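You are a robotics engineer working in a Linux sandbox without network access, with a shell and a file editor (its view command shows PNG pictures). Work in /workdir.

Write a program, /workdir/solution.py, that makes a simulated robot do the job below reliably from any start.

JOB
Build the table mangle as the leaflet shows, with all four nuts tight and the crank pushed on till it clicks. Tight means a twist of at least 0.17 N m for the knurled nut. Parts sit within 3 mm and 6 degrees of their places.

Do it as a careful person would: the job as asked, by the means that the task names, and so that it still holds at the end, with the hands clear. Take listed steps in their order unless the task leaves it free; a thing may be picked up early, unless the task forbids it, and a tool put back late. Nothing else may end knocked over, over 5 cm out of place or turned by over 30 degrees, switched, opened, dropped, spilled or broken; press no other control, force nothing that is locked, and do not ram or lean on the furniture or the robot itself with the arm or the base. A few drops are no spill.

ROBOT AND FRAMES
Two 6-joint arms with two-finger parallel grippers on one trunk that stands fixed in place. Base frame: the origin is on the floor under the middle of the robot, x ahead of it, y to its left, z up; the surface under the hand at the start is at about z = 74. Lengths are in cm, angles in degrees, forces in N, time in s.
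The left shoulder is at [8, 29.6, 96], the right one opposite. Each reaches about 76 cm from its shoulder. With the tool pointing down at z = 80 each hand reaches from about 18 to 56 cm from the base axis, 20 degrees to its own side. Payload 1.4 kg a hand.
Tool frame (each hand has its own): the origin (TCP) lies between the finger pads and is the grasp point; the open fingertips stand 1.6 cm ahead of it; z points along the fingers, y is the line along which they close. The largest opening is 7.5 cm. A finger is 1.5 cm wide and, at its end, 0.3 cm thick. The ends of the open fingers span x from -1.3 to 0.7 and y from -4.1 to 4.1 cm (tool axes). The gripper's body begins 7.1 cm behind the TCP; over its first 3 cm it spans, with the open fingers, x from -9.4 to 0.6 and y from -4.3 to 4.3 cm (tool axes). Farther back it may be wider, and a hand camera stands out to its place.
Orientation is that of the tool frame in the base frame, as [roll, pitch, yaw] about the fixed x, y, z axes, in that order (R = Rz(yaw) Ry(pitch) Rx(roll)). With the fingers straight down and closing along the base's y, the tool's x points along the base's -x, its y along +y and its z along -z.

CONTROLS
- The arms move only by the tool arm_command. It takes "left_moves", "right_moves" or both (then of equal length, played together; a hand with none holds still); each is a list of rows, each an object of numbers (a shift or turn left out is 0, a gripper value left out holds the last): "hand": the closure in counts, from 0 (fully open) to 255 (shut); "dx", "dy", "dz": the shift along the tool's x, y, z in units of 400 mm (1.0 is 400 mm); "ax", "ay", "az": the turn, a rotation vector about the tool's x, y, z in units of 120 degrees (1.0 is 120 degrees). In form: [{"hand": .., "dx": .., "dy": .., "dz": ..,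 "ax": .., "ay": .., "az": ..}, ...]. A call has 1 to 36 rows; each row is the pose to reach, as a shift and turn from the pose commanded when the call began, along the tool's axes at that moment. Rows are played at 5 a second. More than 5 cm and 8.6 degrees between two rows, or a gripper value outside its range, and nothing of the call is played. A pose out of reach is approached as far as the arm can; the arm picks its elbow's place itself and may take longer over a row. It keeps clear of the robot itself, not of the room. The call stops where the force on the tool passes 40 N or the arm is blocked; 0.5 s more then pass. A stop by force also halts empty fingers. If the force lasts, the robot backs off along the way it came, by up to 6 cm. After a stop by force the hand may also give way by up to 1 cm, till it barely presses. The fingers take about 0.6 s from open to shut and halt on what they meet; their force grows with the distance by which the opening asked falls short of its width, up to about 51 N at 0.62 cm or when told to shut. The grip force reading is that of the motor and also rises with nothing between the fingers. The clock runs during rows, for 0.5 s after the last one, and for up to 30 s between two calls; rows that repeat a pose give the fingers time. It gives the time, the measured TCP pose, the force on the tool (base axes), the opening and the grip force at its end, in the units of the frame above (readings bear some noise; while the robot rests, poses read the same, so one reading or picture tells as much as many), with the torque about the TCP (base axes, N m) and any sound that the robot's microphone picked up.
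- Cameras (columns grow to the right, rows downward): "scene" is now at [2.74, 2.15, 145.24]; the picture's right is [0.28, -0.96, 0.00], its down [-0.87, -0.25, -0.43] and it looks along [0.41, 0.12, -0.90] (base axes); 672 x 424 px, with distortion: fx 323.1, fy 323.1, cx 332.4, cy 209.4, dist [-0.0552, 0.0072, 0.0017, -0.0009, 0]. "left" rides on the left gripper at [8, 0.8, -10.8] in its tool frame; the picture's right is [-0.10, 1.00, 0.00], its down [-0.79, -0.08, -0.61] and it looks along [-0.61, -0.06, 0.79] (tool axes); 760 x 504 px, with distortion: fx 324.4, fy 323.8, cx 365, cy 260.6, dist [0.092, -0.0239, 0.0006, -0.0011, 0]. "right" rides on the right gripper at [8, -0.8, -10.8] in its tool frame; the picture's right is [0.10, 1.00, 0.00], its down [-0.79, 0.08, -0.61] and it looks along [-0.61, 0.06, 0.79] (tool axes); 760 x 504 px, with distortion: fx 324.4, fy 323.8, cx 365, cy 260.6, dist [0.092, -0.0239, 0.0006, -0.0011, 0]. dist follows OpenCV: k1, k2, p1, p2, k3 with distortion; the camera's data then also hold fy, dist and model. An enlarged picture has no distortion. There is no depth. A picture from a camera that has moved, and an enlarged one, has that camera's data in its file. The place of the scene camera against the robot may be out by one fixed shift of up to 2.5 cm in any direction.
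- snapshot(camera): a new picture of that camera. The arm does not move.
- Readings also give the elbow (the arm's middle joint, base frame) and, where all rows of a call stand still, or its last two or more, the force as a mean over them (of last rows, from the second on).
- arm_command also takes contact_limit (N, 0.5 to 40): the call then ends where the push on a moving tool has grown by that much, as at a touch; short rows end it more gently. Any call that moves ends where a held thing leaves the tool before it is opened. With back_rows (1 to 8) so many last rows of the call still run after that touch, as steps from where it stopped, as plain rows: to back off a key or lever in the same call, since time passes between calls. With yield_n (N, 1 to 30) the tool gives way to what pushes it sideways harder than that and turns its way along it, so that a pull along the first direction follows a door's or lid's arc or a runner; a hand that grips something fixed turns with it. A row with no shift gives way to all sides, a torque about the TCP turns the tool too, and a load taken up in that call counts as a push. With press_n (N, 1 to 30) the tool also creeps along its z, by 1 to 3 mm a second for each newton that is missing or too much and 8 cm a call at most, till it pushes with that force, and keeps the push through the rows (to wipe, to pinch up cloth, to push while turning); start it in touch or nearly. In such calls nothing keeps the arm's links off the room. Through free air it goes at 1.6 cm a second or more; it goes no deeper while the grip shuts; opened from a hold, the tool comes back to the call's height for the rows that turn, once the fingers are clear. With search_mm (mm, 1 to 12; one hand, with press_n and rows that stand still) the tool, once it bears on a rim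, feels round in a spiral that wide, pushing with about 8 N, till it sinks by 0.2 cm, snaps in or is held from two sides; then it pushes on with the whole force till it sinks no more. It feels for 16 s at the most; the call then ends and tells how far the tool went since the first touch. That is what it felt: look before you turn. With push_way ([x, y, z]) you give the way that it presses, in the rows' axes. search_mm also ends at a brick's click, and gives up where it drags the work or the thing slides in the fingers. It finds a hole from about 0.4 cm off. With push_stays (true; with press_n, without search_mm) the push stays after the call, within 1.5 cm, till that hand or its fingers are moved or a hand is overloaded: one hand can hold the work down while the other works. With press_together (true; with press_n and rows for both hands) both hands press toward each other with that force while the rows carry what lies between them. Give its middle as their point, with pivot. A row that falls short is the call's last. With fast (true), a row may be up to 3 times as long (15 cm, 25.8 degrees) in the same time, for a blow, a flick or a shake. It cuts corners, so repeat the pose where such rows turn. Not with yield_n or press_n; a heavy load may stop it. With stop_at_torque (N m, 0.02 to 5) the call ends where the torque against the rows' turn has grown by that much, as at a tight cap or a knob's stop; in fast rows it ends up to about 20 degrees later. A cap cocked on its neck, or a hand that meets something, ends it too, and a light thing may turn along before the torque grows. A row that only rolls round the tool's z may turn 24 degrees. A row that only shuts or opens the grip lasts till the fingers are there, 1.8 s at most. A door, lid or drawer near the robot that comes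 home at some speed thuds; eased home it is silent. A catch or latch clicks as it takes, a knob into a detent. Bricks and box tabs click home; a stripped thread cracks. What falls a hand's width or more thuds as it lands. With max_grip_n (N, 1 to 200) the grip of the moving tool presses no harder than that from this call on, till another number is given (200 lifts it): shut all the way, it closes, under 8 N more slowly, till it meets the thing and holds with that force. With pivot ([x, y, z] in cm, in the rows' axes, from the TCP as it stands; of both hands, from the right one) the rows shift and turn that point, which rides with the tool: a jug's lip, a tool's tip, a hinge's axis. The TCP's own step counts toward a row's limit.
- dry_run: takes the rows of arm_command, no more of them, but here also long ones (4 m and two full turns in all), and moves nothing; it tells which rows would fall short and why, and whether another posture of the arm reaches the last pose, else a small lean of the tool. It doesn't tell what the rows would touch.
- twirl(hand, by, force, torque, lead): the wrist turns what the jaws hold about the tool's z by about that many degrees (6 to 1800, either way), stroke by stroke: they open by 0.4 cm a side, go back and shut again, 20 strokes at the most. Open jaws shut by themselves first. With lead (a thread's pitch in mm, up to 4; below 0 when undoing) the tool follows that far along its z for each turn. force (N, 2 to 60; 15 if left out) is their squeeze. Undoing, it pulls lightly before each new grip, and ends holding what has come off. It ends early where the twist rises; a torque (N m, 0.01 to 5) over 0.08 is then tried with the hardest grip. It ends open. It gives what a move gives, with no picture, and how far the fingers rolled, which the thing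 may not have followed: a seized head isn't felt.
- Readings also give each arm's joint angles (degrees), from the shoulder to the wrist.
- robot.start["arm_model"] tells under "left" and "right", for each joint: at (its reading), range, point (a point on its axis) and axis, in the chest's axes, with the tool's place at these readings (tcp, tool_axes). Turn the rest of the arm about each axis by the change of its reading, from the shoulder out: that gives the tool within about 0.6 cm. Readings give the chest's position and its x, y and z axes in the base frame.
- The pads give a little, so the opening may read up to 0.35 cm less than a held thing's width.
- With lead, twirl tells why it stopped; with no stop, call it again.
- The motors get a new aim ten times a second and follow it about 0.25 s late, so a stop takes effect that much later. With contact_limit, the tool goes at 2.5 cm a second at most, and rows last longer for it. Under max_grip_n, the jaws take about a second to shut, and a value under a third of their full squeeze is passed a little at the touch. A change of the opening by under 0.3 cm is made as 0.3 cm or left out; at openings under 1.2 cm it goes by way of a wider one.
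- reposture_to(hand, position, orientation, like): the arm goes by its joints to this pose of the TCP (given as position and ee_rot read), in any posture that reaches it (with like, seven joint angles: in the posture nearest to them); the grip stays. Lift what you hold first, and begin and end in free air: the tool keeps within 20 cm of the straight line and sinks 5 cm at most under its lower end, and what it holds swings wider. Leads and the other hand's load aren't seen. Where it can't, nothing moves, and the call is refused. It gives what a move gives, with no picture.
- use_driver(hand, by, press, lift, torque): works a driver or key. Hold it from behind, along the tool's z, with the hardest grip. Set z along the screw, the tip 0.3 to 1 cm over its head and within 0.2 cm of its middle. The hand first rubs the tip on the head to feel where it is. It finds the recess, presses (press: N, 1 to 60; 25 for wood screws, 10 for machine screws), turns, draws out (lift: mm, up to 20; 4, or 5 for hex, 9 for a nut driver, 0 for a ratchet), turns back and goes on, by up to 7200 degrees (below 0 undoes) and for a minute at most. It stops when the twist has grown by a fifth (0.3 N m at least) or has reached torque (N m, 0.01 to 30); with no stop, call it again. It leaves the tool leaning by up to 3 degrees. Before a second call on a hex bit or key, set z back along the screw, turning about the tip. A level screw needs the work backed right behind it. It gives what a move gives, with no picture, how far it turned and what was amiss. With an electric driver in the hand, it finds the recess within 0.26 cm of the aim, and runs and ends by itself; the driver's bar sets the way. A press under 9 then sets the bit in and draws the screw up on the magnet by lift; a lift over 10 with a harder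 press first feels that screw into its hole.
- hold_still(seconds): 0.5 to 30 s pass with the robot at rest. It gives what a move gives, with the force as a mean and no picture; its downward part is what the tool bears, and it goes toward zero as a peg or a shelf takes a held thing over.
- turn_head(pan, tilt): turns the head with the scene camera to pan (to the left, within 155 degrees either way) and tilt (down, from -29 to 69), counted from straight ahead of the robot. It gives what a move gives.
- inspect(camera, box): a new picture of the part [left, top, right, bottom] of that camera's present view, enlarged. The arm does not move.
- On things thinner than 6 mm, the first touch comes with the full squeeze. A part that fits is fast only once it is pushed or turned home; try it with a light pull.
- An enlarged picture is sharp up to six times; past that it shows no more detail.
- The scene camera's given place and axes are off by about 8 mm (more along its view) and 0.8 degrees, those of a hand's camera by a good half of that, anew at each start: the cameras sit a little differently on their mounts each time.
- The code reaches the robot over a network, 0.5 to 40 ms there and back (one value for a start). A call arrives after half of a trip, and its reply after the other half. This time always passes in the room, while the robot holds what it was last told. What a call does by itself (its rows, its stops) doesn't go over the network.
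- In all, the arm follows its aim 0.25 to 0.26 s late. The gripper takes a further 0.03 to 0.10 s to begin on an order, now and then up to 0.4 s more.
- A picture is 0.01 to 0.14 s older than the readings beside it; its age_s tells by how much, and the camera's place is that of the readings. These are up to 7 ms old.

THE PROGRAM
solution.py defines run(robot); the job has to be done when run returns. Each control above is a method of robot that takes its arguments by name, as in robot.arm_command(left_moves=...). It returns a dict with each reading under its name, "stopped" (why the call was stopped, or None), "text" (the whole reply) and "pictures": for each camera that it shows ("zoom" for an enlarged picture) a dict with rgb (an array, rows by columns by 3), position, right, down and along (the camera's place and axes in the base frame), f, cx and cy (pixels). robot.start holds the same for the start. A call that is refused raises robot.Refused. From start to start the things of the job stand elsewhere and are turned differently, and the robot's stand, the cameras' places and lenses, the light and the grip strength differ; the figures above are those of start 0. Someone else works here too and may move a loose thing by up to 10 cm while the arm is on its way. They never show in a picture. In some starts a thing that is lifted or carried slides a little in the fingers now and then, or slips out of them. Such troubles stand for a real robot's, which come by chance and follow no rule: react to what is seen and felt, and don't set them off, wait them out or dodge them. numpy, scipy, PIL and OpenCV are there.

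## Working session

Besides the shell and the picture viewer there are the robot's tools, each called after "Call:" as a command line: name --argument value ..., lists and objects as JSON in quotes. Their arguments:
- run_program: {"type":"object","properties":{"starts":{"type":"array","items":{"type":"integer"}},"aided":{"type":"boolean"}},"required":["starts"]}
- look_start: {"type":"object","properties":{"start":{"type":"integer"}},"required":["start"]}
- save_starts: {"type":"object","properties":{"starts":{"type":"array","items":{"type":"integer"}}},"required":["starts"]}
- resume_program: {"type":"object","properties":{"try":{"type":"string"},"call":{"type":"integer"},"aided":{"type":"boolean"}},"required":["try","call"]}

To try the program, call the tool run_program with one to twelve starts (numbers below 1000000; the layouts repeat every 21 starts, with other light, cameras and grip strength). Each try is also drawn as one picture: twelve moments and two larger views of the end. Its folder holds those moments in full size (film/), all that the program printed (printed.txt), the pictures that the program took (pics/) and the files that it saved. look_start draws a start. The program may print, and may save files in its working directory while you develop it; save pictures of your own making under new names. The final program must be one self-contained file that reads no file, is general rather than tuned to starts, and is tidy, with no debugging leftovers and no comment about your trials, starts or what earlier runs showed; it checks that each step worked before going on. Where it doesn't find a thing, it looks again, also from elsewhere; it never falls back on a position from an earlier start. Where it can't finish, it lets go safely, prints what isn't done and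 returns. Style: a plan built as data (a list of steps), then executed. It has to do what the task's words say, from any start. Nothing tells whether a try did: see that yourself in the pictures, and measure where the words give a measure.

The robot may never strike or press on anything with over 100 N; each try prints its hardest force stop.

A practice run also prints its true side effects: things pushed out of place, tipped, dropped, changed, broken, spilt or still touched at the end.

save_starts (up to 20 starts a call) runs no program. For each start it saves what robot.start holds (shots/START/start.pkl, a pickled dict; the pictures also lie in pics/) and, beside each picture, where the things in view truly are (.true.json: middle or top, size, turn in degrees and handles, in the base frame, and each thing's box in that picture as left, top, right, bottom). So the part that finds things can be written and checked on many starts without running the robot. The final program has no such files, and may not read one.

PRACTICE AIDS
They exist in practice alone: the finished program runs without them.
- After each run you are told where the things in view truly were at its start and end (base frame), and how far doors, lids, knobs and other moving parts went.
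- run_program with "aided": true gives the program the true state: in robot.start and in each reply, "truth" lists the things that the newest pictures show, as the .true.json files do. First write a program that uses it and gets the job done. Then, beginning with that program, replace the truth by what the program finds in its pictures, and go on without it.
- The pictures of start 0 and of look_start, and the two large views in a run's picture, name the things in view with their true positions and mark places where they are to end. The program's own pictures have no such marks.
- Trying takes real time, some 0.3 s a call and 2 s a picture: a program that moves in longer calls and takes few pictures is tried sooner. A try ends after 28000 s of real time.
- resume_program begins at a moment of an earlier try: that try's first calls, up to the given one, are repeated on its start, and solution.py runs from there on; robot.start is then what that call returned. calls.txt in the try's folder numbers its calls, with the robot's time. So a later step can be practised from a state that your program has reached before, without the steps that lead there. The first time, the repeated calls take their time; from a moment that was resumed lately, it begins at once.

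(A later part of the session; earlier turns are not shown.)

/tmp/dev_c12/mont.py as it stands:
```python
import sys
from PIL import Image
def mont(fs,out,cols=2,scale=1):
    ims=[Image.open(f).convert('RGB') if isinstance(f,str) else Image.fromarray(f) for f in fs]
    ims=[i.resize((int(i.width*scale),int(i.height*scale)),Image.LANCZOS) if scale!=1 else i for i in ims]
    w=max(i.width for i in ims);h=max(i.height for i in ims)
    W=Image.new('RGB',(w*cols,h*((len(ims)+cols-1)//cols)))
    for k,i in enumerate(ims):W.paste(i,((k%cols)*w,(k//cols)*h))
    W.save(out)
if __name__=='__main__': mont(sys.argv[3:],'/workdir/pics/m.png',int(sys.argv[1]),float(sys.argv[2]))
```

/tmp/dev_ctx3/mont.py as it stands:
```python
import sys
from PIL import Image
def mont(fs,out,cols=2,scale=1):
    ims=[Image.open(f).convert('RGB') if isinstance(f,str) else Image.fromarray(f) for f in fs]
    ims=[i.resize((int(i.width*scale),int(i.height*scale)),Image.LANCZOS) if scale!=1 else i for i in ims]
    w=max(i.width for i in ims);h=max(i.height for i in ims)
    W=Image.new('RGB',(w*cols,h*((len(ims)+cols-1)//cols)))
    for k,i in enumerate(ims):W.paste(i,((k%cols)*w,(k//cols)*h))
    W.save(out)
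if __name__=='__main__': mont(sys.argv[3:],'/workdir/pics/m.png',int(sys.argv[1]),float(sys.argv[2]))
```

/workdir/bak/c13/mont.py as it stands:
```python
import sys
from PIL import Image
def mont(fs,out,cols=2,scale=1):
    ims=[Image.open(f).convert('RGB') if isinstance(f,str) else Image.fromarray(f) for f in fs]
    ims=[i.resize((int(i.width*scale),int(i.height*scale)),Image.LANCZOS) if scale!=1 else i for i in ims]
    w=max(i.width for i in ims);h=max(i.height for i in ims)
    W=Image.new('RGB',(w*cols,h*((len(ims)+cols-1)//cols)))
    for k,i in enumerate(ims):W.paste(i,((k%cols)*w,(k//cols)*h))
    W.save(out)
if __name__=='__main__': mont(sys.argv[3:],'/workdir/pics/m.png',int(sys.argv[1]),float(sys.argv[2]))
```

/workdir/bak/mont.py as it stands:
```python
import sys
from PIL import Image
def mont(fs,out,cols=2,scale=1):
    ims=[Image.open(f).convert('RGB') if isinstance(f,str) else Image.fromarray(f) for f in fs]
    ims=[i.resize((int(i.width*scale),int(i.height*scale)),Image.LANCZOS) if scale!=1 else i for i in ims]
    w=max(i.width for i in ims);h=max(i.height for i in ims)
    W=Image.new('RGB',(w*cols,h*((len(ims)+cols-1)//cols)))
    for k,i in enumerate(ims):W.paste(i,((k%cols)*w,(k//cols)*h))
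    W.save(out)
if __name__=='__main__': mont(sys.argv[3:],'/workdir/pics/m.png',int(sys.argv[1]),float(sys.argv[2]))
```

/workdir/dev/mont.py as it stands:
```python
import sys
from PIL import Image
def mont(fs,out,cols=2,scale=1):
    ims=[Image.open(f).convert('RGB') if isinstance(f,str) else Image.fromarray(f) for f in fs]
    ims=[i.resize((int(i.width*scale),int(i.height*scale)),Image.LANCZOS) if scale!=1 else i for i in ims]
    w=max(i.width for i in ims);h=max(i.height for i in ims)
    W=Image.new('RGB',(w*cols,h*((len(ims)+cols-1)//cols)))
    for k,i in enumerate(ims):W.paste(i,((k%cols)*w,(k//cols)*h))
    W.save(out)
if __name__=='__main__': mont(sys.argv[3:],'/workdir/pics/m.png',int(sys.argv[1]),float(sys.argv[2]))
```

```bash
cd /workdir; grep -nE '#(33[5-9]|34[0-9]|35[0-5])$' runs/044_start28/log.txt | cut -c1-150; grep -E 'ERR knurled' runs/044_start28/log.txt | cut -c1-140 | head -40; cat dev/u3.py; cat dev/h1.py | head -40
```

```text
827:c983 frame 0.67 [-0.01 0.04 0.03 0.03 0.01 -0.05] merits [111.44] #335
828:c983 nut 0.73 0.09 #336
833:c993 frame 0.67 [-0.01 0.02 -0.02 0.02 0.00 -0.01] merits [111.27] #337
834:c993 nut 0.74 0.08 #338
842:c1006 refine knurled nut 0.44 [0.07 0.25 -0.01] 0.19 #339
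844:c1009 refine knurled nut 0.35 [-0.11 -0.04 -0.06] 0.08 #340
846:c1017 held knurled nut 0.51 [-0.09 -0.01 0.07 0.01 1.27 -0.00] #341
848:c1018 frame 0.64 [0.04 -0.20 0.08 -0.24 0.18 -0.29] merits [353.26 351.31 352.36 354.92 353.64] #342
849:c1018 sided #343
853:c1022 held knurled nut 0.58 [-0.16 -0.03 0.21 0.10 2.97 0.11] #344
855:c1023 frame 0.65 [0.06 0.01 0.00 -0.01 -0.07 -0.16] merits [364.72] #345
856:c1023 sided #346
860:c1028 held knurled nut 0.60 [-0.23 -0.01 0.28 0.03 5.58 -0.01] #347
862:c1029 frame 0.65 [0.01 0.02 -0.00 -0.00 0.08 -0.02] merits [366.99 366.61 368.25 364.60 360.24] #348
863:c1029 sided #349
867:c1033 held knurled nut 0.63 [-0.40 -0.05 0.55 0.09 5.16 0.06] #350
869:c1034 frame 0.68 [0.01 -0.01 0.01 -0.07 -0.08 0.01] merits [378.57] #351
870:c1034 sided #352
875:c1038 held knurled nut 0.64 [-0.42 -0.05 0.56 0.09 5.67 0.07] #353
877:c1039 frame 0.67 [0.01 -0.03 -0.03 -0.01 0.00 -0.03] merits [380.84] #354
878:c1039 sided #355
c778   ERR knurled nut [-0.08 0.14 -0.10] tilt 0.59 [0, 0, 0]
c783   ERR knurled nut [-0.17 0.18 -0.10] tilt 0.54 [0, 1, 0]
c788   ERR knurled nut [-0.17 0.17 -0.05] tilt 0.72 [0, 1, 0]
c794   ERR knurled nut [-0.14 0.21 -0.17] tilt 0.30 [0, 0, 0]
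c799   ERR knurled nut [-0.17 0.14 -0.05] tilt 0.34 [0, 1, 0]
c814   ERR knurled nut [-0.17 0.10 -0.13] tilt 0.10 [0, 0, 0]
c910   ERR knurled nut [-0.07 -0.01 -0.03] tilt 1.66 [0, 0, 0]
c915   ERR knurled nut [-0.01 -0.01 0.05] tilt 0.85 [0, 0, 1]
c920   ERR knurled nut [-0.07 -0.05 0.02] tilt 1.55 [0, 0, 0]
c1018   ERR knurled nut [-0.17 0.01 -0.38] tilt 1.31 [29, 0, 0]
c1023   ERR knurled nut [-0.18 -0.00 -0.33] tilt 1.20 [27, 0, 0]
c1029   ERR knurled nut [-0.16 0.06 -0.78] tilt 2.05 [26, 0, 0]
c1034   ERR knurled nut [-0.13 -0.02 -0.81] tilt 0.37 [24, 0, 0]
c1039   ERR knurled nut [-0.23 -0.01 -0.82] tilt 0.48 [24, 0, 0]
c1542   ERR knurled nut [-0.07 0.24 -0.54] tilt 1.63 [178, 0, 0]
c1549   ERR knurled nut [0.01 0.29 -0.50] tilt 0.66 [177, 0, 0]
c1554   ERR knurled nut [-0.00 0.23 -0.50] tilt 0.40 [177, 0, 0]
from u1 import *
import re
def ringness(view,T):
    eye=apply(inv(T),view.T[:3,3]);c=unit(eye-NUT.shape.centre)[2]
    rings=np.array([section(circle(r,n=24),2,NUT.shape.hi[2]*(eye[2]>0)) for r in np.arange(.5,.96,.03)])
    uv=view.project(apply(T,rings));tones=sample(view.tones(.9),uv)
    st=np.linalg.norm(tones[2:]-tones[:-2],axis=-1).max(0)
    return c,np.percentile(st,25),np.median(st),view.f/np.linalg.norm(eye)
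out=[]
for f in sorted(glob.glob('/workdir/runs/04[34]_*/log.txt')):
    run=f.split('/')[-2];js=[(p,json.load(open(p))) for p in sorted(glob.glob('/workdir/runs/'+run+'/pics/*_zoom.json'))]
    for l in open(f):
        m=re.search(r'(refine|fitted) knurled nut ([\d.]+) .*#(\d+)',l)
        if m and float(m.group(2))>.3:
            n=int(m.group(3));M=pickle.load(open('/workdir/runs/%s/dbg/%03d.pkl'%(run,n),'rb'))
            ref=cv2.imread('/workdir/runs/%s/dbg/%03d.jpg'%(run,n)).astype(float)
            c=[(np.abs(cv2.imread(p[:-4]+'png')-ref).mean(),p,j) for p,j in js if abs(j['f']-M['f'])<.6 and abs(j['cx']-M['c'][0])<.6 and abs(j['cy']-M['c'][1])<.6]
            if not c: continue
            _,p,j=min(c,key=lambda x:x[0]);v=View(dict(j,rgb=cv2.imread(p[:-4]+'png')[...,::-1]),M['T'])
            out.append((run,n,m.group(1),float(m.group(2)),*ringness(v,M['items'][0])))
pickle.dump(out,open('/tmp/rings.pkl','wb'))
a=[o for o in out if o[4]>.45];print(len(a),np.percentile([o[5] for o in a],[50,80,90]))
for o in sorted(a,key=lambda o:-o[5])[:16]: print(o[0][4:],*o[1:4],np.round(o[4:],2))
print('collar')
for o in sorted([o for o in out if o[4]<-.3],key=lambda o:o[5])[:14]: print(o[0][4:],*o[1:4],np.round(o[4:],2))
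from devtools import *
import glob,sys
def dv(run,n):
    d='/workdir/runs/'+run;m=pickle.load(open(d+'/dbg/%03d.pkl'%n,'rb'))
    js=[(f,json.load(open(f))) for f in sorted(glob.glob(d+'/pics/*_zoom.json'))]
    ref=cv2.imread(d+'/dbg/%03d.jpg'%n).astype(float)
    c=[(np.abs(cv2.imread(f[:-4]+'png')-ref).mean(),f,j) for f,j in js if abs(j['f']-m['f'])<.6 and abs(j['cx']-m['c'][0])<.6 and abs(j['cy']-m['c'][1])<.6]
    _,f,j=min(c,key=lambda x:x[0]);v=View(dict(j,rgb=cv2.imread(f[:-4]+'png')[...,::-1]),m['T'])
    v.tool,v.items,v.width,v.file=m['tool'],m['items'],m['width'],f
    if v.tool is not None: v.cover=[(hand(v.width)[0],v.tool,.12)]
    return v
if __name__=='__main__':
  out=[]
  for run,n in [('037_start33',170),('037_start30',56),('037_start37',28),('037_start33',172),('037_start33',190),('037_start30',52)]:
    v=dv(run,n);tool_=next(t for t in (pickle.load(open('/workdir/runs/%s/dbg/%03d.pkl'%(run,k),'rb'))['tool'] for k in range(n,0,-1)) if t is not None)
    S=[box(-10, -7.3, -1.5, 1.5, -11.5, -8.6),box(-2, 7, -0.9, 0.9, -12.6, -11.2),box(6.8, 9.2, -1.8, 1.8, -12, -9.6),cone(2, (-4.4, 0), 2.8, 2.8, -14, -8.6, n=12)]
    if len(sys.argv)>1: S=eval(sys.argv[1])
    c=v.project(apply(tool_,(3,0,-11)));k=3
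    M=np.array([[k,0,250-k*c[0]],[0,k,250-k*c[1]]]);img=cv2.warpAffine((255*(v.rgb/255.)**.6).astype(np.uint8),M,(500,500),flags=cv2.INTER_CUBIC)
    for s in S:
        uv=(v.project(apply(tool_,s.corners))-c)*k+250
        for e in s.edges: cv2.line(img,tuple(int(a) for a in uv[e[0]]),tuple(int(a) for a in uv[e[1]]),(0,255,0),1,cv2.LINE_AA)
    out.append(img[...,::-1])
  cv2.imwrite('../pics/m.png',np.vstack([np.hstack(out[:3]),np.hstack(out[3:])]))
import builtins
builtins.UNITS=UNITS
builtins.trace=lambda *a,view=None,items=():print(*[round(x,2) if isinstance(x,float) else x for x in a]) if os.environ.get('V') else None
builtins.traceback=traceback
```

```bash
cd /workdir/dev; cat see.py
```

```text
from arm import *

# ---------------------------------------------------------------- finding things in pictures

# Least and greatest brightness, redness, yellowness and hue of each paint, counted from those of the table.
PAINTS = {'table': ((-0.9, -0.07, -0.09, -9), (0.6, 0.045, 0.055, 9)),
          'red': ((-1.9, 0.62, 0.2, 0), (0, 1.5, 0.8, 0.8)),
          'black': ((-3, -0.1, -0.15, -9), (-0.6, 0.28, 0.28, 9)),
          'steel': ((-3, -0.1, -0.15, -9), (-0.42, 0.24, 0.3, 9)),
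          'cream': ((-0.7, 0, 0.04, 0), (0.7, 0.22, 0.32, 9)),
          'white': ((-0.6, 0.015, 0.025, 0), (0.7, 0.19, 0.21, 9)),
          'pine': ((-0.5, 0.12, 0.28, 0), (0.5, 0.35, 0.56, 9)),
          'oak': ((-0.9, 0.3, 0.4, 1.1), (0.2, 0.55, 0.75, 2)),
          'brown': ((-2, 0.25, 0.2, 0.74), (-0.25, 0.7, 0.8, 1.2)),
          'brass': ((-2, -0.1, 0.48, 1.9), (0.6, 0.75, 2.5, 99))}
PALE = ('table', 'white', 'cream')


def level(T):
    """x, y and yaw of a pose."""
    return np.array([T[0, 3], T[1, 3], heading(T[:, 0])])


def on_table(place):
    return shift(place[0], place[1], TABLE) @ turn_z(place[2])


def raised(T, height):
    return shift(z=height) @ T


def slid_toward(view, shape, T, point, firmness):
    """A pose slid along the line of sight till the shape's middle is nearest to a point; heights count firmness times."""
    ray, weights = apply(T, shape.centre) - view.T[:3, 3], np.array([1, 1, firmness ** 2])
    return shift(*ray * ((point - view.T[:3, 3]) * weights @ ray / (ray * weights @ ray) - 1)) @ T


def best_fit(views, shape, starts, hold, tolerance, cover=(), keep=6, fine=0.06, anchor=None):
    """Fits a shape from the most promising starting poses, held to each of them or to one anchor.

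    Returns the score, the pose and its information."""
    if len(starts) > keep:
        starts = sorted(starts, key=lambda T: -edge_score(views, shape, T, tolerance, cover, 120))[:keep]
    reaches, priors = np.geomspace(3 * tolerance, 2.5 * fine, 4), [(T if anchor is None else anchor, hold) for T in starts]
    fits = [fit_pose(views, shape, T, reaches, prior, cover, 300)[0] for T, prior in zip(starts, priors)]
    k = int(np.argmax([edge_score(views, shape, T, fine, cover) for T in fits])) if len(fits) > 1 else 0
    T, information = fit_pose(views, shape, fits[k], (2.5 * fine, 1.7 * fine), priors[k], cover, 900)
    return edge_score(views, shape, T, fine, cover), T, information


def stitch(wide, pictures, f=880.):
    """One sharp view from enlarged parts of a wide picture, evened out in brightness."""
    views, whole = [View(p) for p in pictures], View(wide)
    lo = np.min([-v.c * f / v.f for v in views], 0)
    size = tuple(int(n) for n in np.max([(v.size - 1 - v.c) * f / v.f for v in views], 0) - lo)
    total, weight = np.zeros(size[::-1] + (3,), np.float32), np.zeros(size[::-1], np.float32)
    glare = np.zeros(size[::-1], bool)
    for v in views:
        uv = np.stack(np.meshgrid(*[np.arange(10, n - 10, 6.) for n in v.size]), -1)
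        a = sample(cv2.blur(v.rgb, (7, 7)), uv) + 1.
        b = sample(cv2.blur(whole.rgb, (3, 3)), (uv - v.c) * whole.f / v.f + whole.c) + 1.
        usable = (np.maximum(a, b).max(-1) < 245) & (a.min(-1) > 40)
        gain = np.float32(0.85 * (np.median((b / a)[usable], 0) if usable.sum() > 50 else 1))
        M = np.c_[np.eye(2) * f / v.f, -lo - v.c * f / v.f]
        inset = cv2.distanceTransform(np.pad(v.valid[1:-1, 1:-1], 1), cv2.DIST_L1, 3)
        w = cv2.warpAffine(inset.clip(0, 20) ** 2, M, size)
        total += cv2.warpAffine(v.rgb, M, size, flags=cv2.INTER_CUBIC, borderMode=cv2.BORDER_REPLICATE) * w[..., None] * gain
        weight += w
        glare |= cv2.warpAffine(v.glare.astype(np.uint8), M, size) > 0
    rgb = (total / np.maximum(weight, 1e-3)[..., None]).clip(0, 255).astype(np.uint8)
    view = View(dict(pictures[0], rgb=rgb, f=f, cx=-lo[0], cy=-lo[1]))
    view.valid, view.glare = (weight > 0.5).astype(np.uint8), glare
    return view


def table_grid(step, lo=(-25, -75), hi=(105, 115)):
    x, y = np.meshgrid(np.arange(lo[0], hi[0], step), np.arange(lo[1], hi[1], step), indexing='ij')
    return np.stack([x, y, 0 * x + TABLE], -1)


def lookup(image, uv):
    ij = np.round(uv).astype(int)
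    return image[..., np.clip(ij[..., 1], 0, image.shape[-2] - 1), np.clip(ij[..., 0], 0, image.shape[-1] - 1)]


class Scan:
    """A view made ready for searching: colours against the table's, and edges sorted by direction."""

    def __init__(self, view, region, tint=None):
        """region holds points that lie mostly on the table; tint is the table's colour in this camera, if known."""
        self.view, self.eye = view, view.T[:3, 3]
        self.hidden = view.valid == 0
        self.hide_all(view.cover)
        uv = view.project(region)
        uv = uv[view.inside(uv) & ~lookup(self.hidden, uv)]
        tones = lookup(view.tones(1.2).transpose(2, 0, 1), uv).T if len(uv) > 30 else view.tones(1.2)[::4, ::4].reshape(-1, 3)
        bright = np.percentile(tones[:, 0], 80)
        tones = tones[tones[:, 0] >= bright - 0.7]
        bare = tones[tones[:, 2] <= (np.percentile(tones[:, 2], 10) if tint is None else tint[1]) + 0.05]
        self.white = np.median(bare, 0) if len(bare) > 0.04 * len(tones) else np.r_[bright + 0.15, tint]
        if tint is not None:
            self.white[1:] = (self.white[1:] + tint) / 2
        tones = view.tones(1.2) - self.white
        self.tones = np.dstack([tones, tones[..., 2] / np.maximum(tones[..., 1], 0.1)])
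        self._paints, self._ridges = {}, {}

    def hide(self, shape, T, grow=2):
        self.hidden |= cv2.dilate(self.view.mask(shape, T), disc(grow)) > 0

    def hide_all(self, cover):
        for shape, T, grow in cover:
            self.hide(shape, T, 4 + (grow > 1) * grow * self.scale(apply(T, shape.centre)))

    def scale(self, point):
        """Pixels per centimetre at a point."""
        return self.view.f / max(3., apply(inv(self.view.T), point)[2])

    def paint(self, name):
        if name not in self._paints:
            mask = (cv2.inRange(self.tones, *PAINTS[name]) > 0) | (self.view.glare & (name in PALE))
            if name == 'steel':
                width = int(5 * self.scale(self.view.on_plane(self.view.size / 2, TABLE)))
                mask &= cv2.morphologyEx(self.tones[..., 0].copy(), cv2.MORPH_BLACKHAT, np.ones((width, width))) > 0.35
            self._paints[name] = mask
        return self._paints[name]

    def keep_to(self, outline):
        """Hides what lies beyond an outline on the table."""
        size = self.view.size
        uv = np.stack(np.meshgrid(np.arange(0, size[0], 4.), np.arange(0, size[1], 4.)), -1)
        beyond = inset(outline, self.view.on_plane(uv + 1.5, TABLE)) < 0.4
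        self.hidden |= beyond.repeat(4, 0).repeat(4, 1)[:size[1], :size[0]]

    def ridges(self, pixels):
        """For eight directions, the strength of the best edge within so many pixels."""
        pixels = max(1, round(pixels))
        if pixels not in self._ridges:
            image = self.view.tones(1.2)
            gx, gy = cv2.Sobel(image, -1, 1, 0, scale=0.25), cv2.Sobel(image, -1, 0, 1, scale=0.25)
            xx, yy, xy = (gx * gx).sum(2), (gy * gy).sum(2), (gx * gy).sum(2)
            strength, angle = (xx + yy) / (xx + yy + 0.1 ** 2), np.arctan2(2 * xy, xx - yy)
            self._ridges[pixels] = np.array([
                cv2.dilate((255 * strength * np.maximum(np.cos(angle - k * np.pi / 4), 0) ** 2).astype(np.uint8), disc(pixels))
                for k in range(8)])
        return self._ridges[pixels]

    def table(self):
        """The outline of the table's top, as far as it shows."""
        grid = table_grid(0.5)
        uv = self.view.project(grid)
        bare = lookup(self.paint('table') & ~self.hidden, uv) & self.view.inside(uv)
        _, labels, sizes, _ = cv2.connectedComponentsWithStats(cv2.morphologyEx(bare.astype(np.uint8), cv2.MORPH_OPEN, disc(3)))
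        areas = np.r_[0, sizes[1:, cv2.CC_STAT_AREA]]
        near = np.unique(labels[cv2.dilate((labels == np.argmax(areas)).astype(np.uint8), np.ones((81, 81))) > 0])
        return cv2.convexHull(grid[np.isin(labels, near[areas[near] > 400])][:, :2].astype(np.float32))[:, 0]

    def candidates(self, kind, spots, tolerance, count, tip):
        """The poses of a kind, standing on some spots, whose outline and paint agree best with the picture."""
        view, shape, found = self.view, kind.shape, []
        paint = np.where(self.hidden, 0.55, self.paint(kind.paint)).astype(np.float32)
        solids = [s for s in shape.solids if s.tag not in ('shaft', 'handle', 'stud', 'spacer', 'peg')]
        rng = np.random.default_rng(0)
        weights = np.array([np.prod(np.sort(np.ptp(s.corners, axis=0))[1:]) for s in solids])
        inner = np.array([0.3 * s.corners.mean(0) + 0.7 * rng.dirichlet(np.full(len(s.corners), 0.1)) @ s.corners
                          for s in rng.choice(solids, 24, p=weights / weights.sum())])
        patches = np.unique(np.floor(spots[:, :2] / max(10, shape.radius)), axis=0, return_inverse=True)[1].ravel()
        for rest in kind.rests:
            for yaw in kind.yaws(rest, min(20., math.degrees(1.6 * tolerance / shape.radius))):
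                R = set_down(shape, tip @ turn_z(yaw) @ rest)
                share = lookup(paint, view.project(spots[:, None] + apply(R, inner))).mean(1)
                for patch in np.unique(patches[share > 0.5]):
                    k = np.nonzero((share > 0.5) & (patches == patch))[0]
                    middle = spots[k].mean(0)
                    index = shape.outline(apply(inv(R), self.eye - middle))[0]
                    index = index[np.linspace(0, len(index) - 1, 70).astype(int)]
                    points = apply(R, shape.points[index])
                    step = view.project(middle + points + 0.05 * shape.tangents[index] @ R[:3, :3].T) - view.project(middle + points)
                    direction = np.round(np.arctan2(step[:, 0], -step[:, 1]) * 8 / np.pi).astype(int) % 8
                    ij = np.clip(view.project(spots[k, None] + points).round(), 0, view.size - 1).astype(int)
                    edges = self.ridges(tolerance * self.scale(spots.mean(0)))[direction, ij[..., 1], ij[..., 0]] / 255
                    score = np.where(self.hidden[ij[..., 1], ij[..., 0]], 0.4, edges).mean(1) * (0.5 + share[k] / 2)
                    if kind.small:
                        uv = view.project(middle + points)
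                        rays = circle(1, n=16)
                        rim = uv[np.argmax(uv @ rays.T, 0)] + rays * 0.45 * self.scale(middle) - view.project(middle)
                        score *= 1 - 0.8 * lookup(paint, view.project(spots[k, None]) + rim).mean(1)
                    found += [(score[i], shift(*spots[k[i]]) @ R) for i in np.argsort(-score)[:1 if kind.small else 2]]
        chosen = []
        for _, T in sorted(found, key=lambda f: -f[0]):
            if len(chosen) < count and not any(likeness(kind, T, U) < 3.5 * tolerance for U in chosen):
                chosen.append(T)
        return chosen

    def agreement(self, kind, T, tolerance):
        """How well a kind at a pose explains the edges and the paint in the picture (0 to 1), and how much of it shows."""
        view, shape = self.view, kind.shape
        t, whole = Trace(view, shape, T, 2.5 * tolerance), len(shape.outline(apply(inv(T), self.eye))[0])
        if t.n < 10:
            return 0., 0.
        shown = ~lookup(self.hidden, t.uv)
        weights = (0.5 + 0.5 * t.contour) * shown
        edges = weights @ t.support(T, tolerance) / max(weights.sum(), 1.)
        mask = view.mask(shape, T)
        x, y, w, h = cv2.boundingRect(cv2.dilate(mask, np.ones((31, 31))))
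        mask, paint, open_ = (a[y:y + h, x:x + w] for a in (mask, self.paint(kind.paint), ~self.hidden))
        within, rim = (mask > 0) & open_, (cv2.dilate(mask, disc(min(15, 0.5 * t.scale))) > mask) & open_
        fill, spill = paint[within].sum() / (within.sum() + 1), paint[rim].sum() / (rim.sum() + 1)
        edges = edges ** 0.6 if kind is PAN else edges * (0.8 + 0.25 * bore_shows(view, T)) if kind is NUT else edges
        return edges * min(1., fill / 0.6) * max(0., 1 - 1.5 * spill * kind.small), shown.mean() * min(1., t.n / min(whole, 500))

    def best(self, kind, spots, tolerance, count, tip=np.eye(4), height=0.1, tilt=0.5):
        """Things of a kind that may stand on some spots, the likeliest first."""
        things = []
        for T in self.candidates(kind, spots, tolerance, count, tip):
            hold = stiffness((1 + height, 1 + height, height), (tilt, tilt, 10), pose(T[:3, :3].T, kind.shape.centre))
            fine = max(0.04, 1.1 / self.scale(T[:3, 3]))
            T = best_fit([self.view], kind.shape, [T], hold, tolerance * 0.7, fine=fine)[1]
            score, shown = self.agreement(kind, T, fine)
            things.append(Thing(kind, T, score * min(1., 0.4 + shown) if shown > 0.25 else 0.))
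        return sorted(things, key=lambda t: -t.score)

    def blobs(self, paint):
        """Places where a patch of some paint stands that may be a small part."""
        mask = self.paint(paint) & ~self.hidden
        mask = cv2.morphologyEx(cv2.morphologyEx(mask.astype(np.uint8), cv2.MORPH_CLOSE, disc(2)), cv2.MORPH_OPEN, disc(2.5))
        depth = cv2.GaussianBlur(cv2.distanceTransform(mask, cv2.DIST_L2, 3), (0, 0), 2)
        peaks = np.argwhere((depth == cv2.dilate(depth, disc(8))) & (depth > 2))
        peaks = peaks[np.argsort(-depth[tuple(peaks.T)])]
        out = []
        for (v, u), point in zip(peaks, self.view.on_plane(peaks[:, ::-1], TABLE + 1.3)):
            if 0.22 < depth[v, u] / self.scale(point) < 2 and all(np.linalg.norm(point - other) > 1.9 for other in out):
                out.append(point)
        return out[:14]


def true_level(view, things):
    """The pose of a camera, corrected in height and tilt so that some things lie flat on the table."""
    eye = shift(*view.T[:3, 3])
    information, pull = stiffness((0.01, 0.01, 2), (1, 1, 0.01)), np.zeros(6)
    for thing in things:
        T, known = fit_pose([view], thing.shape, thing.T, (0.5, 0.3, 0.2), (thing.T, stiffness(3, 5)), most=900)
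        rest = min((on_table(level(T @ inv(R))) @ R for R in thing.kind.rests), key=lambda U: gap(U, T)[1])
        upright = adjoint(pose(rest))[2:5]
        weight = np.linalg.inv(upright @ np.linalg.inv(known) @ upright.T + np.diag([0.08, 0.004, 0.004]) ** 2)
        J = upright @ adjoint(inv(T) @ eye)
        information, pull = information + J.T @ weight @ J, pull + J.T @ weight @ upright @ untwist(inv(T) @ rest)
    return eye @ twist(np.linalg.solve(information, pull)) @ inv(eye) @ view.T


def inset(outline, points):
    """How far points lie inside a convex outline."""
    sides = unit(np.roll(outline, -1, 0) - outline)
    normals = sides[:, ::-1] * (-1, 1)
    normals *= np.sign(normals[0] @ (outline.mean(0) - outline[0]))
    return (points[..., :2] @ normals.T - (outline * normals).sum(1)).min(-1)


def seat_misread(view, T):
    """Whether the shading of a wooden bearing shows its round seat on the face that the pose has flat, or the other way."""
    eye = apply(inv(T), view.T[:3, 3])
    ys, height = np.linspace(-0.62, 0.62, 13), WOOD_HEIGHT * (eye[2] > 0)
    if abs(unit(eye - (0, 0, height))[2]) < 0.45:
        return False
    patch = np.array([[(x, y, height) for x in np.linspace(-0.8, 0.8, 9)] for y in ys])
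    light = np.log(sample(view.rgb.sum(2, dtype=np.float32), view.project(apply(T, patch))).mean(1) + 10)
    bend = np.std(light - np.polyval(np.polyfit(ys, light, 1), ys))
    trace('seat', height, bend * 100, light.std() * 100)  #DEV
    return bend < 0.012 and light.std() < 0.06 if height else bend > 0.035


def collar_misread(view, T):
    """Whether a nut shows the rim of its collar on the face that the pose has flat, or the other way."""
    eye = apply(inv(T), view.T[:3, 3])
    if abs(unit(eye - NUT.shape.centre)[2]) < 0.5:
        return False
    rings = np.array([section(circle(r, n=24), 2, NUT.shape.hi[2] * (eye[2] > 0)) for r in np.arange(0.5, 0.96, 0.03)])
    tones = sample(view.tones(0.9), view.project(apply(T, rings)))
    rim = np.median(np.linalg.norm(tones[2:] - tones[:-2], axis=-1).max(0))
    trace('collar', eye[2] > 0, rim)  #DEV
    return rim > 0.22 if eye[2] > 0 else rim < 0.14


def bore_shows(view, T):
    """How clearly the bore of a nut stands out from the face round it (0 to 1)."""
    eye = apply(inv(T), view.T[:3, 3])
    if abs(unit(eye - NUT.shape.centre)[2]) < 0.35:
        return 0.6
    rings = np.array([section(circle(r, n=16), 2, NUT.shape.hi[2] * (eye[2] > 0)) for r in (0.18, 0.52)])
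    bore, face = sample(view.tones(0.9), view.project(apply(T, rings)))
    return min(1., np.percentile(np.linalg.norm(bore - face, axis=1), 25) / 0.3)


def likeness(kind, A, B):
    """How far apart the corners of a kind lie in two poses, its symmetry allowed for."""
    corners = np.array([kind.shape.lo, kind.shape.hi, np.r_[kind.shape.lo[0], kind.shape.hi[1:]]])
    return np.linalg.norm(apply(A @ kind.turns, corners) - apply(B, corners), axis=2).max(1).min()
```

```bash
cd /workdir; W=170 ./L 044_start28 1000 1060 ' (sided|room|rest|side|missing|small|frame) ' | head -50; cd dev; rm -f ../pics/m.png; python3 mont.py 3 0.6 ../runs/044_start28/dbg/{339,340,341,344,347,353}.jpg
```

```text
c1001   TRUE nut [12.54 2.91 20.90] 80 tilt 0 [20.10 21.70]
c1001   TRUE nut [12.54 -2.81 20.90] -77.00 tilt 0 [20.10 21.70]
c1002 STATE 14 t=1769 real=2815
c1002 STEP 15 fit nut
c1002 legs nut 1 4.03 left leans -16.90 -44.96 [18.88 2.16 75.04] [50.96 25.59 94.59]
c1006 refine nut .44 [.07 .25 -.01] .19 #339
c1006 confirm nut .45 1.00 knurled nut .46 .26
c1009 refine nut .35 [-.11 -.04 -.06] .08 #340
c1011 gripped nut 2.18 58.20 [.04 -.16 0 -.09 .32 -.28]
c1017 held nut .51 [-.09 -.01 .07 .01 1.27 0] #341
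c1018   ERR nut [-.17 .01 -.38] tilt 1.31 [29, 0, 0]
c1018 align nut 1.90 .39 [.37 .15 1.40 -.28 1.65 .62] 
c1022 held nut .58 [-.16 -.03 .21 .10 2.97 .11] #344
c1023   ERR nut [-.18 0 -.33] tilt 1.20 [27, 0, 0]
c1023 align nut 1.05 .07 [.10 .26 .85 .12 1.39 .44] 
c1024 lower .15 [-.02 .09 .57 .06 .64 .37] [-1.10 1.60 4.10]
c1028 held nut .60 [-.23 -.01 .28 .03 5.58 -.01] #347
c1029   ERR nut [-.16 .06 -.78] tilt 2.05 [26, 0, 0]
c1029 align nut 1.90 .49 [0 .13 1.30 .27 2.32 .28] 
c1033 held nut .63 [-.40 -.05 .55 .09 5.16 .06] #350
c1034   ERR nut [-.13 -.02 -.81] tilt .37 [24, 0, 0]
c1034 align nut 1.05 .04 [.13 .08 .97 -.05 .36 -.11] 
c1035 lower .15 [0 -.03 .17 -.11 -.15 -.06] [1.40 .60 1.30]
c1036 lower -.02 [-.04 -.01 .14 -.03 .25 -.03] [1.40 1.40 2.10]
c1038 held nut .64 [-.42 -.05 .56 .09 5.67 .07] #353
c1039   ERR nut [-.23 -.01 -.82] tilt .48 [24, 0, 0]
c1039 in? [.13 .13 .06 .03 .50 -.06]
c1040 REPLY arm_command {} t: 1813.2 | heard: thud | stops so far: 1, the hardest at 43 N
c1044 fitted nut .20 [.14 .03 -.26 -.36 .13 0] #358
c1044 verify .20 (-.25 .14 .38)
c1049 fitted nut .09 [.01 0 -.32 0 .02 0] #361
c1049 verify .09 (-.32 .01 .02)
c1054 fitted nut .09 [.10 0 .07 -.18 .13 0] #364
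c1054 verify .09 (0.08 .10 .22)
c1057 TROUBLE the nut does not sit in its place
c1057 TROUBLE the nut is out of reach
```

View /workdir/pics/m.png

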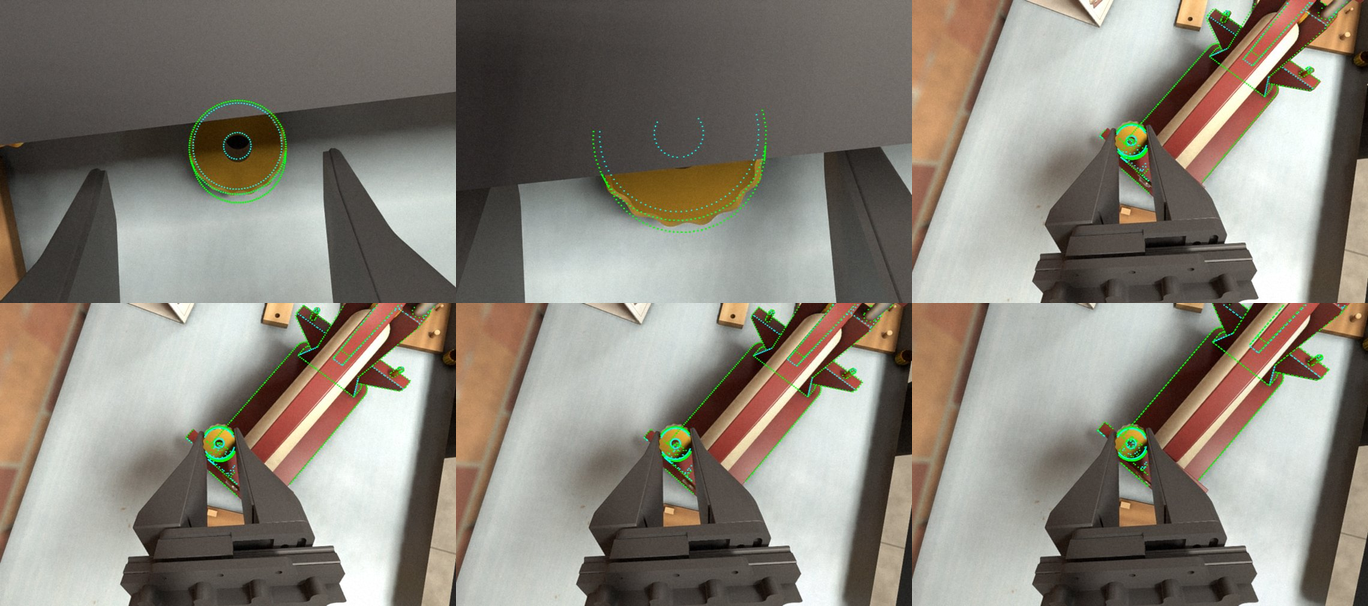

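```bash
cd /workdir; ls runs/044_start28/pics | grep -E '^(10(1[4-9]|2[0-3]))' | head -20; ls runs/044_start28/pics | wc -l; sed -n 1015,1020p runs/044_start28/calls.txt | cut -c1-200; cat dev/arm.py
```

```text
1019_zoom.json
1019_zoom.png
2564
1015 1794.5 s hold_still
1016 1794.5 s inspect
1017 1794.5 s inspect
1018 1795.3 s inspect
1019 1797.8 s arm_command
1020 1798.8 s hold_still
from space import *
from functools import lru_cache
from scipy.optimize import least_squares

# ---------------------------------------------------------------- driving an arm

JOINT_PACE = np.array([1.5, 1.5, 1.5, 2.5, 3., 5.])
JOINT_SPREAD = np.array([12., 18, 20, 25, 20, 30])
JOINT_STIFFNESS = np.array([320., 320, 320, 15, 15, 10])
# The errors of the left arm: joint offsets, sag of four joints, shift and turn of the tool, shift and turn of the foot.
# The offsets of the wrist's three joints come with a move of the foot that keeps the fingertips near their readings.
ERROR_MEAN = np.array([0.05, 0.47, 0.13, 0, 0, 0, 0.38, 0.27, 0.69, -0.52, 0.04, 0, -0.11, -0.07, -0.11, 0, 0.23, 0.11, 0, 0, -0.72, -0.06])
ERROR_SPREAD = np.r_[[0.08] * 3, 2.4, 1.7, 2.1, [0.15] * 4, [0.06] * 3, 0.15, 0.15, 0.3, [0.06] * 6]
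ERROR_COUPLING = np.c_[np.zeros((3, 16)), [(0.39, -0.01, -0.07, 0.01, -0.01, 0), (-0.02, -0.13, -0.02, -0.04, -0.03, -0.25),
                                           (0, 0.07, 0, 0, 0, -0.02)]]
ERROR_SIGNS = {side: np.r_[[1] * 10, [1, sign, 1, sign, 1, sign] * 2] for side, sign in SIDES.items()}


class Trouble(Exception):
    """Something did not work out; the step may be tried again."""


class NoGrip(Trouble):
    """A thing lies where no hand can take it."""


class Astray(Trouble):
    """The frame does not stand where the map has it."""


def reading_pose(reply, side):
    R = Rotation.from_euler('xyz', reply[side + '_ee_rot'], degrees=True).as_matrix()
    return pose(R, reply[side + '_position'])


HAND_EXTRAS = Shape([box(-10, -7.3, -1.5, 1.5, -11.5, -8.6), box(-4.4, 8, -0.9, 0.9, -12.6, -11.2),
                     box(-1.15, 1.15, -2.1, 2.1, -1.15, 1.15).moved(shift(8.8, 0, -11.8) @ turn_y(-37.7)),
                     cone(2, (-4.4, 0), 2.8, 2.8, -14, -8.6, n=12)])


@lru_cache(None)
def _hand(tenths):
    solids = fingers(tenths / 10)
    whole = Shape(solids, spacing=0.12)
    sharp = (whole.points[:, 2] > -5) & (whole.points[:, [0, 2]].max(1) > -3)
    rest = np.vstack([skin(solids[-1:] + HAND_EXTRAS.solids, 1.4), HAND_EXTRAS.solids[2].corners])
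    return Shape(solids, layout=tuple(a[sharp] for a in whole.layout), doubt=0.04), finger_skin(tenths / 10), rest


def hand(opening):
    """The hand's shape, and points on its fingers and on the rest of it."""
    return _hand(int(round(opening * 10)))


class Arm:
    """One arm with its camera. Poses are true ones: the readings corrected by the arm's fitted errors."""

    def __init__(self, robot, side):
        self.robot, self.side, self.reply = robot, side, robot.start
        self.commanded = self.measured = reading_pose(self.reply, side)
        self.camera = robot.start['pictures'][side]
        self.given_mount = self.mount = inv(self.measured) @ View(self.camera).T
        self.errors, self.sag = ERROR_MEAN * ERROR_SIGNS[side], np.zeros(6)
        self.held = self.grip = self.width = self.in_hand = self.destination = self.other = self.tint = None
        self.rng, self.shunned, self.clicked = np.random.default_rng(0), [], False

    def __getitem__(self, name):
        return self.reply[f'{self.side}_{name}']

    @property
    def q(self):
        return solve_joints(self.side, self.measured)[0]

    @property
    def T(self):
        return self.pose(self.q)

    @property
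    def aim(self):
        """Where the tool has been told to be."""
        return self.pose(solve_joints(self.side, self.commanded)[0])

    @property
    def opening(self):
        return min(FULL_OPENING, max(0., self['width']))

    def slack(self, q, errors):
        """How far the joints truly stand from their readings."""
        fore, wrist = np.radians(q[..., 1] + q[..., 2]), np.radians(q[..., 1:4].sum(-1))
        hand_out, swing = np.sin(wrist) * np.sin(np.radians(q[..., 4])), np.cos(wrist) * np.cos(np.radians(q[..., 4]))
        none = 0 * fore
        loads = np.stack([none, np.sin(np.radians(q[..., 1])), np.sin(fore), hand_out, swing, none], -1)
        return errors[:6] + loads * np.r_[0, errors[6:10], 0]

    def ends(self, errors):
        """How the whole arm is moved at its foot, and the tool at its end."""
        tool_move, foot_move = (twist(np.r_[e[:3], np.radians(e[3:])]) for e in (errors[10:16], errors[16:]))
        return shift(*foot(self.side)) @ foot_move @ shift(*-foot(self.side)), tool_move

    def pose(self, q, errors=None):
        e = self.errors if errors is None else errors
        foot_move, tool_move = self.ends(e)
        return foot_move @ chain(self.side, q + self.slack(q, e))[0] @ tool_move

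    def joints(self, T):
        """The readings that put the tool at these poses, and the room left to the limits."""
        e, (foot_move, tool_move) = self.errors, self.ends(self.errors)
        true, room = solve_joints(self.side, inv(foot_move) @ T @ inv(tool_move))
        q = true - self.slack(true - self.slack(true, e), e)
        bend = np.radians(q[..., 2]) - math.atan2(6, 24.5)
        stretch = np.where(true[..., 2] > 13.8, np.degrees(bend) / 2.5, room)
        return q, np.minimum(np.minimum(q - RANGES[:, 0], RANGES[:, 1] - q).min(-1), stretch)

    def free(self, q, relief, opening, margin=0., load=None, shy=True):
        """Whether the arm, with a load given by points in the tool's frame, is clear at these joint angles."""
        T, balls = self.pose(q), chain(self.side, q)[1]
        _, finger_points, body_points = hand(opening)
        ok = (relief.clear(apply(T, finger_points), 0.1 + margin) & relief.clear(balls, 4.2 + min(margin, 1.)) &
              relief.clear(apply(T, body_points), 0.35 + margin + min(margin, 0.25), 0.3 + margin) &
              (np.minimum(q - RANGES[:, 0], RANGES[:, 1] - q).min(-1) > 1.5))
        if load is not None:
            ok &= relief.clear(apply(T, load), max(0.2, margin), margin)
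        if shy:
            mine = np.concatenate([balls, apply(T, HAND_BALLS)], -2)
            ok &= np.linalg.norm(mine[..., None, :] - self.other.balls(), axis=-1).min((-1, -2)) > 11
        return ok

    def shuns(self, T):
        """How often the arm has failed near each of some poses."""
        return sum(np.linalg.norm((T - U)[..., :3, :] * (7, 7, 7, 1), axis=(-1, -2)) < 4 for U in self.shunned)

    def balls(self):
        T, balls = chain(self.side, self.q)
        return np.vstack([balls, apply(T, HAND_BALLS)])

    def bulk(self, spare):
        """The arm and its hand as things that may be in a camera's way."""
        T, balls = chain(self.side, self.q)
        joints = [foot(self.side), balls[0], balls[5], balls[1], balls[2], apply(T, (-4.4, 0, -12))]
        links = [tube(a - 2 * unit(b - a), b + 2 * unit(b - a), 3.2) for a, b in [*zip(joints, joints[1:]), (balls[2], balls[4])]]
        return [(Shape(links), np.eye(4), spare), (hand(self.opening)[0], self.T, 0.15), (HAND_EXTRAS, self.T, 0.15)]

    def take_reply(self, reply):
        for arm in (self, self.other):
            arm.reply, arm.measured = reply, reading_pose(reply, arm.side)
            arm.clicked |= 'snap' in reply['text'] or 'click' in reply['text']
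        return reply

    def play(self, commands, closure=None, **options):
        """Plays commanded poses as rows. Returns why the arm stopped, or None."""
        while len(commands):
            steps = untwist(inv(self.commanded) @ commands[:36])
            steps = np.c_[steps[:, :3] / 40, np.degrees(steps[:, 3:]) / 120]
            n = int(np.argmax(np.r_[np.maximum(np.abs(steps[:, :3]).max(1), np.linalg.norm(steps[:, 3:], axis=1)), 2] > 1))
            rows = [dict(zip(('dx', 'dy', 'dz', 'ax', 'ay', 'az'), map(float, step))) for step in steps[:n]]
            if closure is not None:
                rows[0]['hand'] = closure
            stopped = self.take_reply(self.robot.arm_command(**{self.side + '_moves': rows}, **options))['stopped']
            self.commanded, commands = (self.measured, []) if stopped else (commands[n - 1], commands[n:])
            if stopped:
                return stopped
        return None

    def rest(self):
        """Waits till the arm has stopped swaying."""
        for count in range(6):
            before = self.measured
            self.take_reply(self.robot.hold_still(seconds=0.5))
            trace('rest', count, gap(before, self.measured)) if gap(before, self.measured)[0] > 0.08 else 0  #DEV
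            if gap(before, self.measured)[0] < 0.08:
                break

    def settle(self):
        """After a move through free air, a command that the arm did not follow has been cut short by the robot."""
        self.rest()
        distance, angle = gap(self.commanded, self.measured)
        if (distance > 0.5 or angle > 2) and (self.held is None or self.held.kind.small):
            self.commanded = self.measured
        self.sag = np.zeros(6)
        self.learn_sag()

    def glide(self, goals, step=1.5, **options):
        """Straight lines through some poses. Returns why the arm stopped, or None."""
        stops = [self.aim] + list(np.reshape(goals, (-1, 4, 4)))
        q, room = self.joints(np.concatenate([between(a, b, step, 3 * step if step < 2 else 8) for a, b in zip(stops, stops[1:])]))
        if room.min() < 0:
            raise Trouble('a straight move leaves the reach of the arm')
        return self.play(chain(self.side, q)[0], **options)

    def move(self, goals, step=1.5, **options):
        stopped = self.glide(goals, step, **options)
        if stopped:
            raise Trouble(f'the {self.side} arm was stopped: {stopped}')

    def withdraw(self, T, step=1.):
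        """Moves straight toward a pose, as far as the arm reaches."""
        way = between(self.aim, T, 0.5)
        count = np.argmin(np.r_[self.joints(way)[1] > 0.5, False])
        if count:
            self.move(way[count - 1], step)

    def sweep_through(self, poses, closure=None, **options):
        """Works the fingers where the tool stands, then plays poses as rows. Returns why the arm stopped, or None."""
        return self.play(np.array([self.commanded, *chain(self.side, self.joints(np.array(poses))[0])[0]]), closure, **options)

    def reach(self, T, step=1.):
        """A short straight move through free air that allows for the arm's sag."""
        self.move([T @ inv(twist(self.sag))] * 2, step)
        self.rest()
        self.check_arrival()
        self.learn_sag()

    def check_arrival(self):
        """Raises Trouble if the robot has held the tool back from a pose in free air."""
        if gap(self.commanded, self.measured)[0] > (0.7 if self.held is None or self.held.kind.small else 2.5):
            self.shunned.append(self.aim)
            self.commanded = self.measured
            raise Trouble(f'the {self.side} arm does not get where it is sent')

    def feel(self, T, step=0.5, limit=16.):
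        """A slow straight move that ends at a touch. Returns whether it went all the way."""
        return not self.glide([T @ inv(twist(self.sag))] * 2, step, contact_limit=limit)

    def strain(self, T, force):
        """How far the joints give, in degrees, when the tool pushes with some force at a pose."""
        q = self.joints(T)[0][..., None, :]
        levers = (chain(self.side, q + np.eye(6) / 2)[0] - chain(self.side, q - np.eye(6) / 2)[0])[..., :3, 3]
        return np.degrees(np.degrees(levers @ force) / 100 / JOINT_STIFFNESS)

    def push(self, T, *forces):
        """Holds the tool at a pose while it pushes with one force after another. Returns why it stopped, or None."""
        q = self.joints(T)[0]
        stops = [solve_joints(self.side, self.commanded)[0]] + [q + self.strain(T, force) for force in forces]
        rows = np.vstack([line_of(a, b, (0.3, 0.3, 0.3, 2, 2, 2))[1:] for a, b in zip(stops, stops[1:])] + [stops[-1]] * 2)
        return self.play(chain(self.side, rows)[0])

    def learn_sag(self):
        excess = untwist(inv(self.aim) @ self.T) - self.sag
        size = np.linalg.norm(excess[:3]) + 15 * np.linalg.norm(excess[3:])
        self.sag = self.sag + excess * size ** 2 / (size ** 2 + 0.3 ** 2)

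    def travel(self, T, relief, opening=None):
        """Goes to a pose round everything on the table."""
        goal, room = self.joints(T)
        start = solve_joints(self.side, self.commanded)[0]
        closing = [] if opening is None else np.arange(opening, self.opening - 0.5)
        if len(closing) and all(self.free(start, relief, width, 0.6, shy=False) for width in closing):
            self.open(opening)
        load = None if self.held is None else apply(self.in_hand, self.held.kind.skin)
        width = self.opening if opening is None else max(opening, self.opening)
        ends = np.array([start, goal])
        for margin in (2., 1.2, 0.6, 0.3, 0.):
            if room > 0 and self.free(ends, relief, width, margin, load)[int(not margin):].all():
                route = find_route(start, goal, lambda q: self.free(q, relief, width, margin, load),
                                   JOINT_PACE, JOINT_SPREAD, self.rng, 150)
                if route:
                    break
        else:
            raise Trouble(f'no free way for the {self.side} arm')
        step, commands = 3.5 if self.held is None else 2.2, []
        for a, b in zip(route, route[1:]):
            fine = chain(self.side, line_of(a, b, 1.))[0]
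            steps = np.array([gap(p, q) for p, q in zip(fine, fine[1:])]) / (step, 7.)
            n = max(1, math.ceil(steps.max() * len(steps)))
            commands += list(chain(self.side, np.linspace(a, b, n + 1)[list(range(1, n + 1)) + [n]])[0])
        stopped = self.play(np.array(commands), None if opening is None else closure_for(opening))
        if stopped:
            raise Trouble(f'the {self.side} arm was stopped: {stopped}')
        self.settle()

    def back_off(self, relief):
        """Draws the tool out of whatever it is close to, by the shortest straight way that ends in free air."""
        load = None if self.held is None else apply(self.in_hand, self.held.kind.skin)
        self.commanded, T = self.measured, self.T
        ways = unit([(0, 0, 1), (0, 0, 1) - T[:3, 2], -T[:3, 2], (0, 0, 1) + unit(foot(self.side) - T[:3, 3])])
        goals = np.array([shift(*way * length) @ T for length in np.arange(0, 14) for way in ways])
        q, room = self.joints(goals)
        ok = (room > 0) & self.free(q, relief, self.opening, 0.6, load, shy=False)
        if ok.any() and not ok[0]:
            self.move(goals[np.argmax(ok)], 1.)

    def open(self, opening):
        self.play(np.array([self.commanded] * 2), closure_for(opening))

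    def close(self):
        self.play(np.array([self.commanded] * 4), 255, max_grip_n=200)

    def look(self, points=None, spare=1., area=None):
        """An enlarged picture that shows some points or an area of the camera's picture, or else all of it."""
        if points is not None:
            area = picture_box(self.camera, apply(inv(self.T @ self.mount), points), spare)
        area = area or [0, 0, *self.camera['rgb'].shape[1::-1]]
        picture = self.robot.inspect(camera=self.side, box=area)['pictures']['zoom']
        view = View(picture)
        self.measured = view.T @ inv(self.given_mount)
        view.q, view.tool = self.q, self.T
        view.T, view.cover = view.tool @ self.mount, [(hand(self.opening)[0], view.tool, 0.12), (ROBOT_BODY, np.eye(4), 0.2)]
        return view

    def find_mount(self):
        """Fits the camera's place on the hand to the outlines of the fingers."""
        sights = []
        for opening in (2.5, FULL_OPENING):
            self.open(opening)
            view = self.look(area=[130, 150, 600, 462])
            view.T = self.given_mount
            sights.append((view, hand(self.opening)[0]))
        hold = stiffness((0.25, 0.25, 0.5), 0.3, self.given_mount)
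        slack = hold / 30
        view, shape = sights[-1]
        starts = [shift(*self.given_mount[:3, :3] @ (a, b, 0)) for a in (-0.4, 0, 0.4) for b in (-0.4, 0, 0.4)]
        fits = [fit_pose([view], shape, T, (0.6, 0.4, 0.2), (np.eye(4), hold))[0] for T in starts]
        T = max(fits, key=lambda T: edge_score([view], shape, T, 0.04))
        for reach in (0.2, 0.1, 0.06):
            outlines = [(view, shape, *in_sight(view, shape, T, most=900)) for view, shape in sights]
            traces = [Trace(view, shape, T, reach, (index[rim], rim[rim])) for view, shape, index, rim in outlines]
            for _ in range(4):
                information, pull = slack, slack @ untwist(inv(T))
                for H, g in (t.equations(T, 0.3) for t in traces):
                    information, pull = information + H, pull + g
                T = T @ twist(np.linalg.solve(information, pull))
        self.mount = inv(T) @ self.given_mount


HAND_BALLS = np.array([[0., 0, -1], [-6, 0, -6], [-1, 0, -6], [6.5, 0, -11], [-4.4, 0, -12]])


def closure_for(opening):
    return int(round(255 * (1 - min(opening, FULL_OPENING) / FULL_OPENING)))


def picture_box(camera, Y, spare):
    """The part of a camera's picture that shows points given in its frame, with some centimetres to spare."""
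    Y = Y[Y[:, 2] > 1] if (Y[:, 2] > 1).any() else np.array([[0., 0, 1]])
    size = np.array(camera['rgb'].shape[1::-1], float)
    xy = (Y[:, :2] / Y[:, 2:]).clip(-1.3, 1.3)
    r2 = (xy ** 2).sum(1, keepdims=True)
    uv = xy * (1 + r2 * (camera['dist'][0] + r2 * camera['dist'][1])) * camera['f'] + (camera['cx'], camera['cy'])
    border = spare * camera['f'] / Y[:, 2:]
    lo, hi = (uv - border).min(0).clip(0, size), (uv + border).max(0).clip(0, size)
    half = size / 2 * np.clip(((hi - lo) / size).max(), 1 / 6, 1)
    middle = ((lo + hi) / 2).clip(half, size - half)
    return [int(v) for v in np.round(np.r_[middle - half, middle + half])]


def fit_errors(arms, sightings):
    """Fits the arms' errors to sightings, and returns the shift and turn of the map that goes with them.

    A sighting is (arm, joint angles, pose of the tool on the map, root of its information)."""
    n = len(ERROR_SPREAD)
    groups = [(k, arm, *map(np.array, list(zip(*own))[1:]))
              for k, arm in enumerate(arms) for own in [[s for s in sightings if s[0] is arm]] if own]

    def correction(x):
        return shift(40 + x[-3], x[-2]) @ turn_z(x[-1]) @ shift(-40)

    def misfits(x):
        errors = x[:2 * n].reshape(2, n) * [ERROR_SIGNS[arm.side] for arm in arms] - ERROR_MEAN
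        out = [((errors - errors[:, 3:6] @ ERROR_COUPLING) / ERROR_SPREAD).ravel(), x[2 * n:] / (3, 3, 1)]
        for k, arm, q, seen, roots in groups:
            e = (roots @ untwist(inv(correction(x) @ seen) @ arm.pose(q, x[k * n:k * n + n]))[..., None])[..., 0]
            out.append((e / (1 + (e ** 2).mean(1, keepdims=True) / 4) ** 0.35).ravel())
        return np.concatenate(out)

    x = least_squares(misfits, np.r_[arms[0].errors, arms[1].errors, 0, 0, 0], x_scale='jac', max_nfev=40).x
    arms[0].errors, arms[1].errors = x[:n], x[n:2 * n]
    return correction(x)
```

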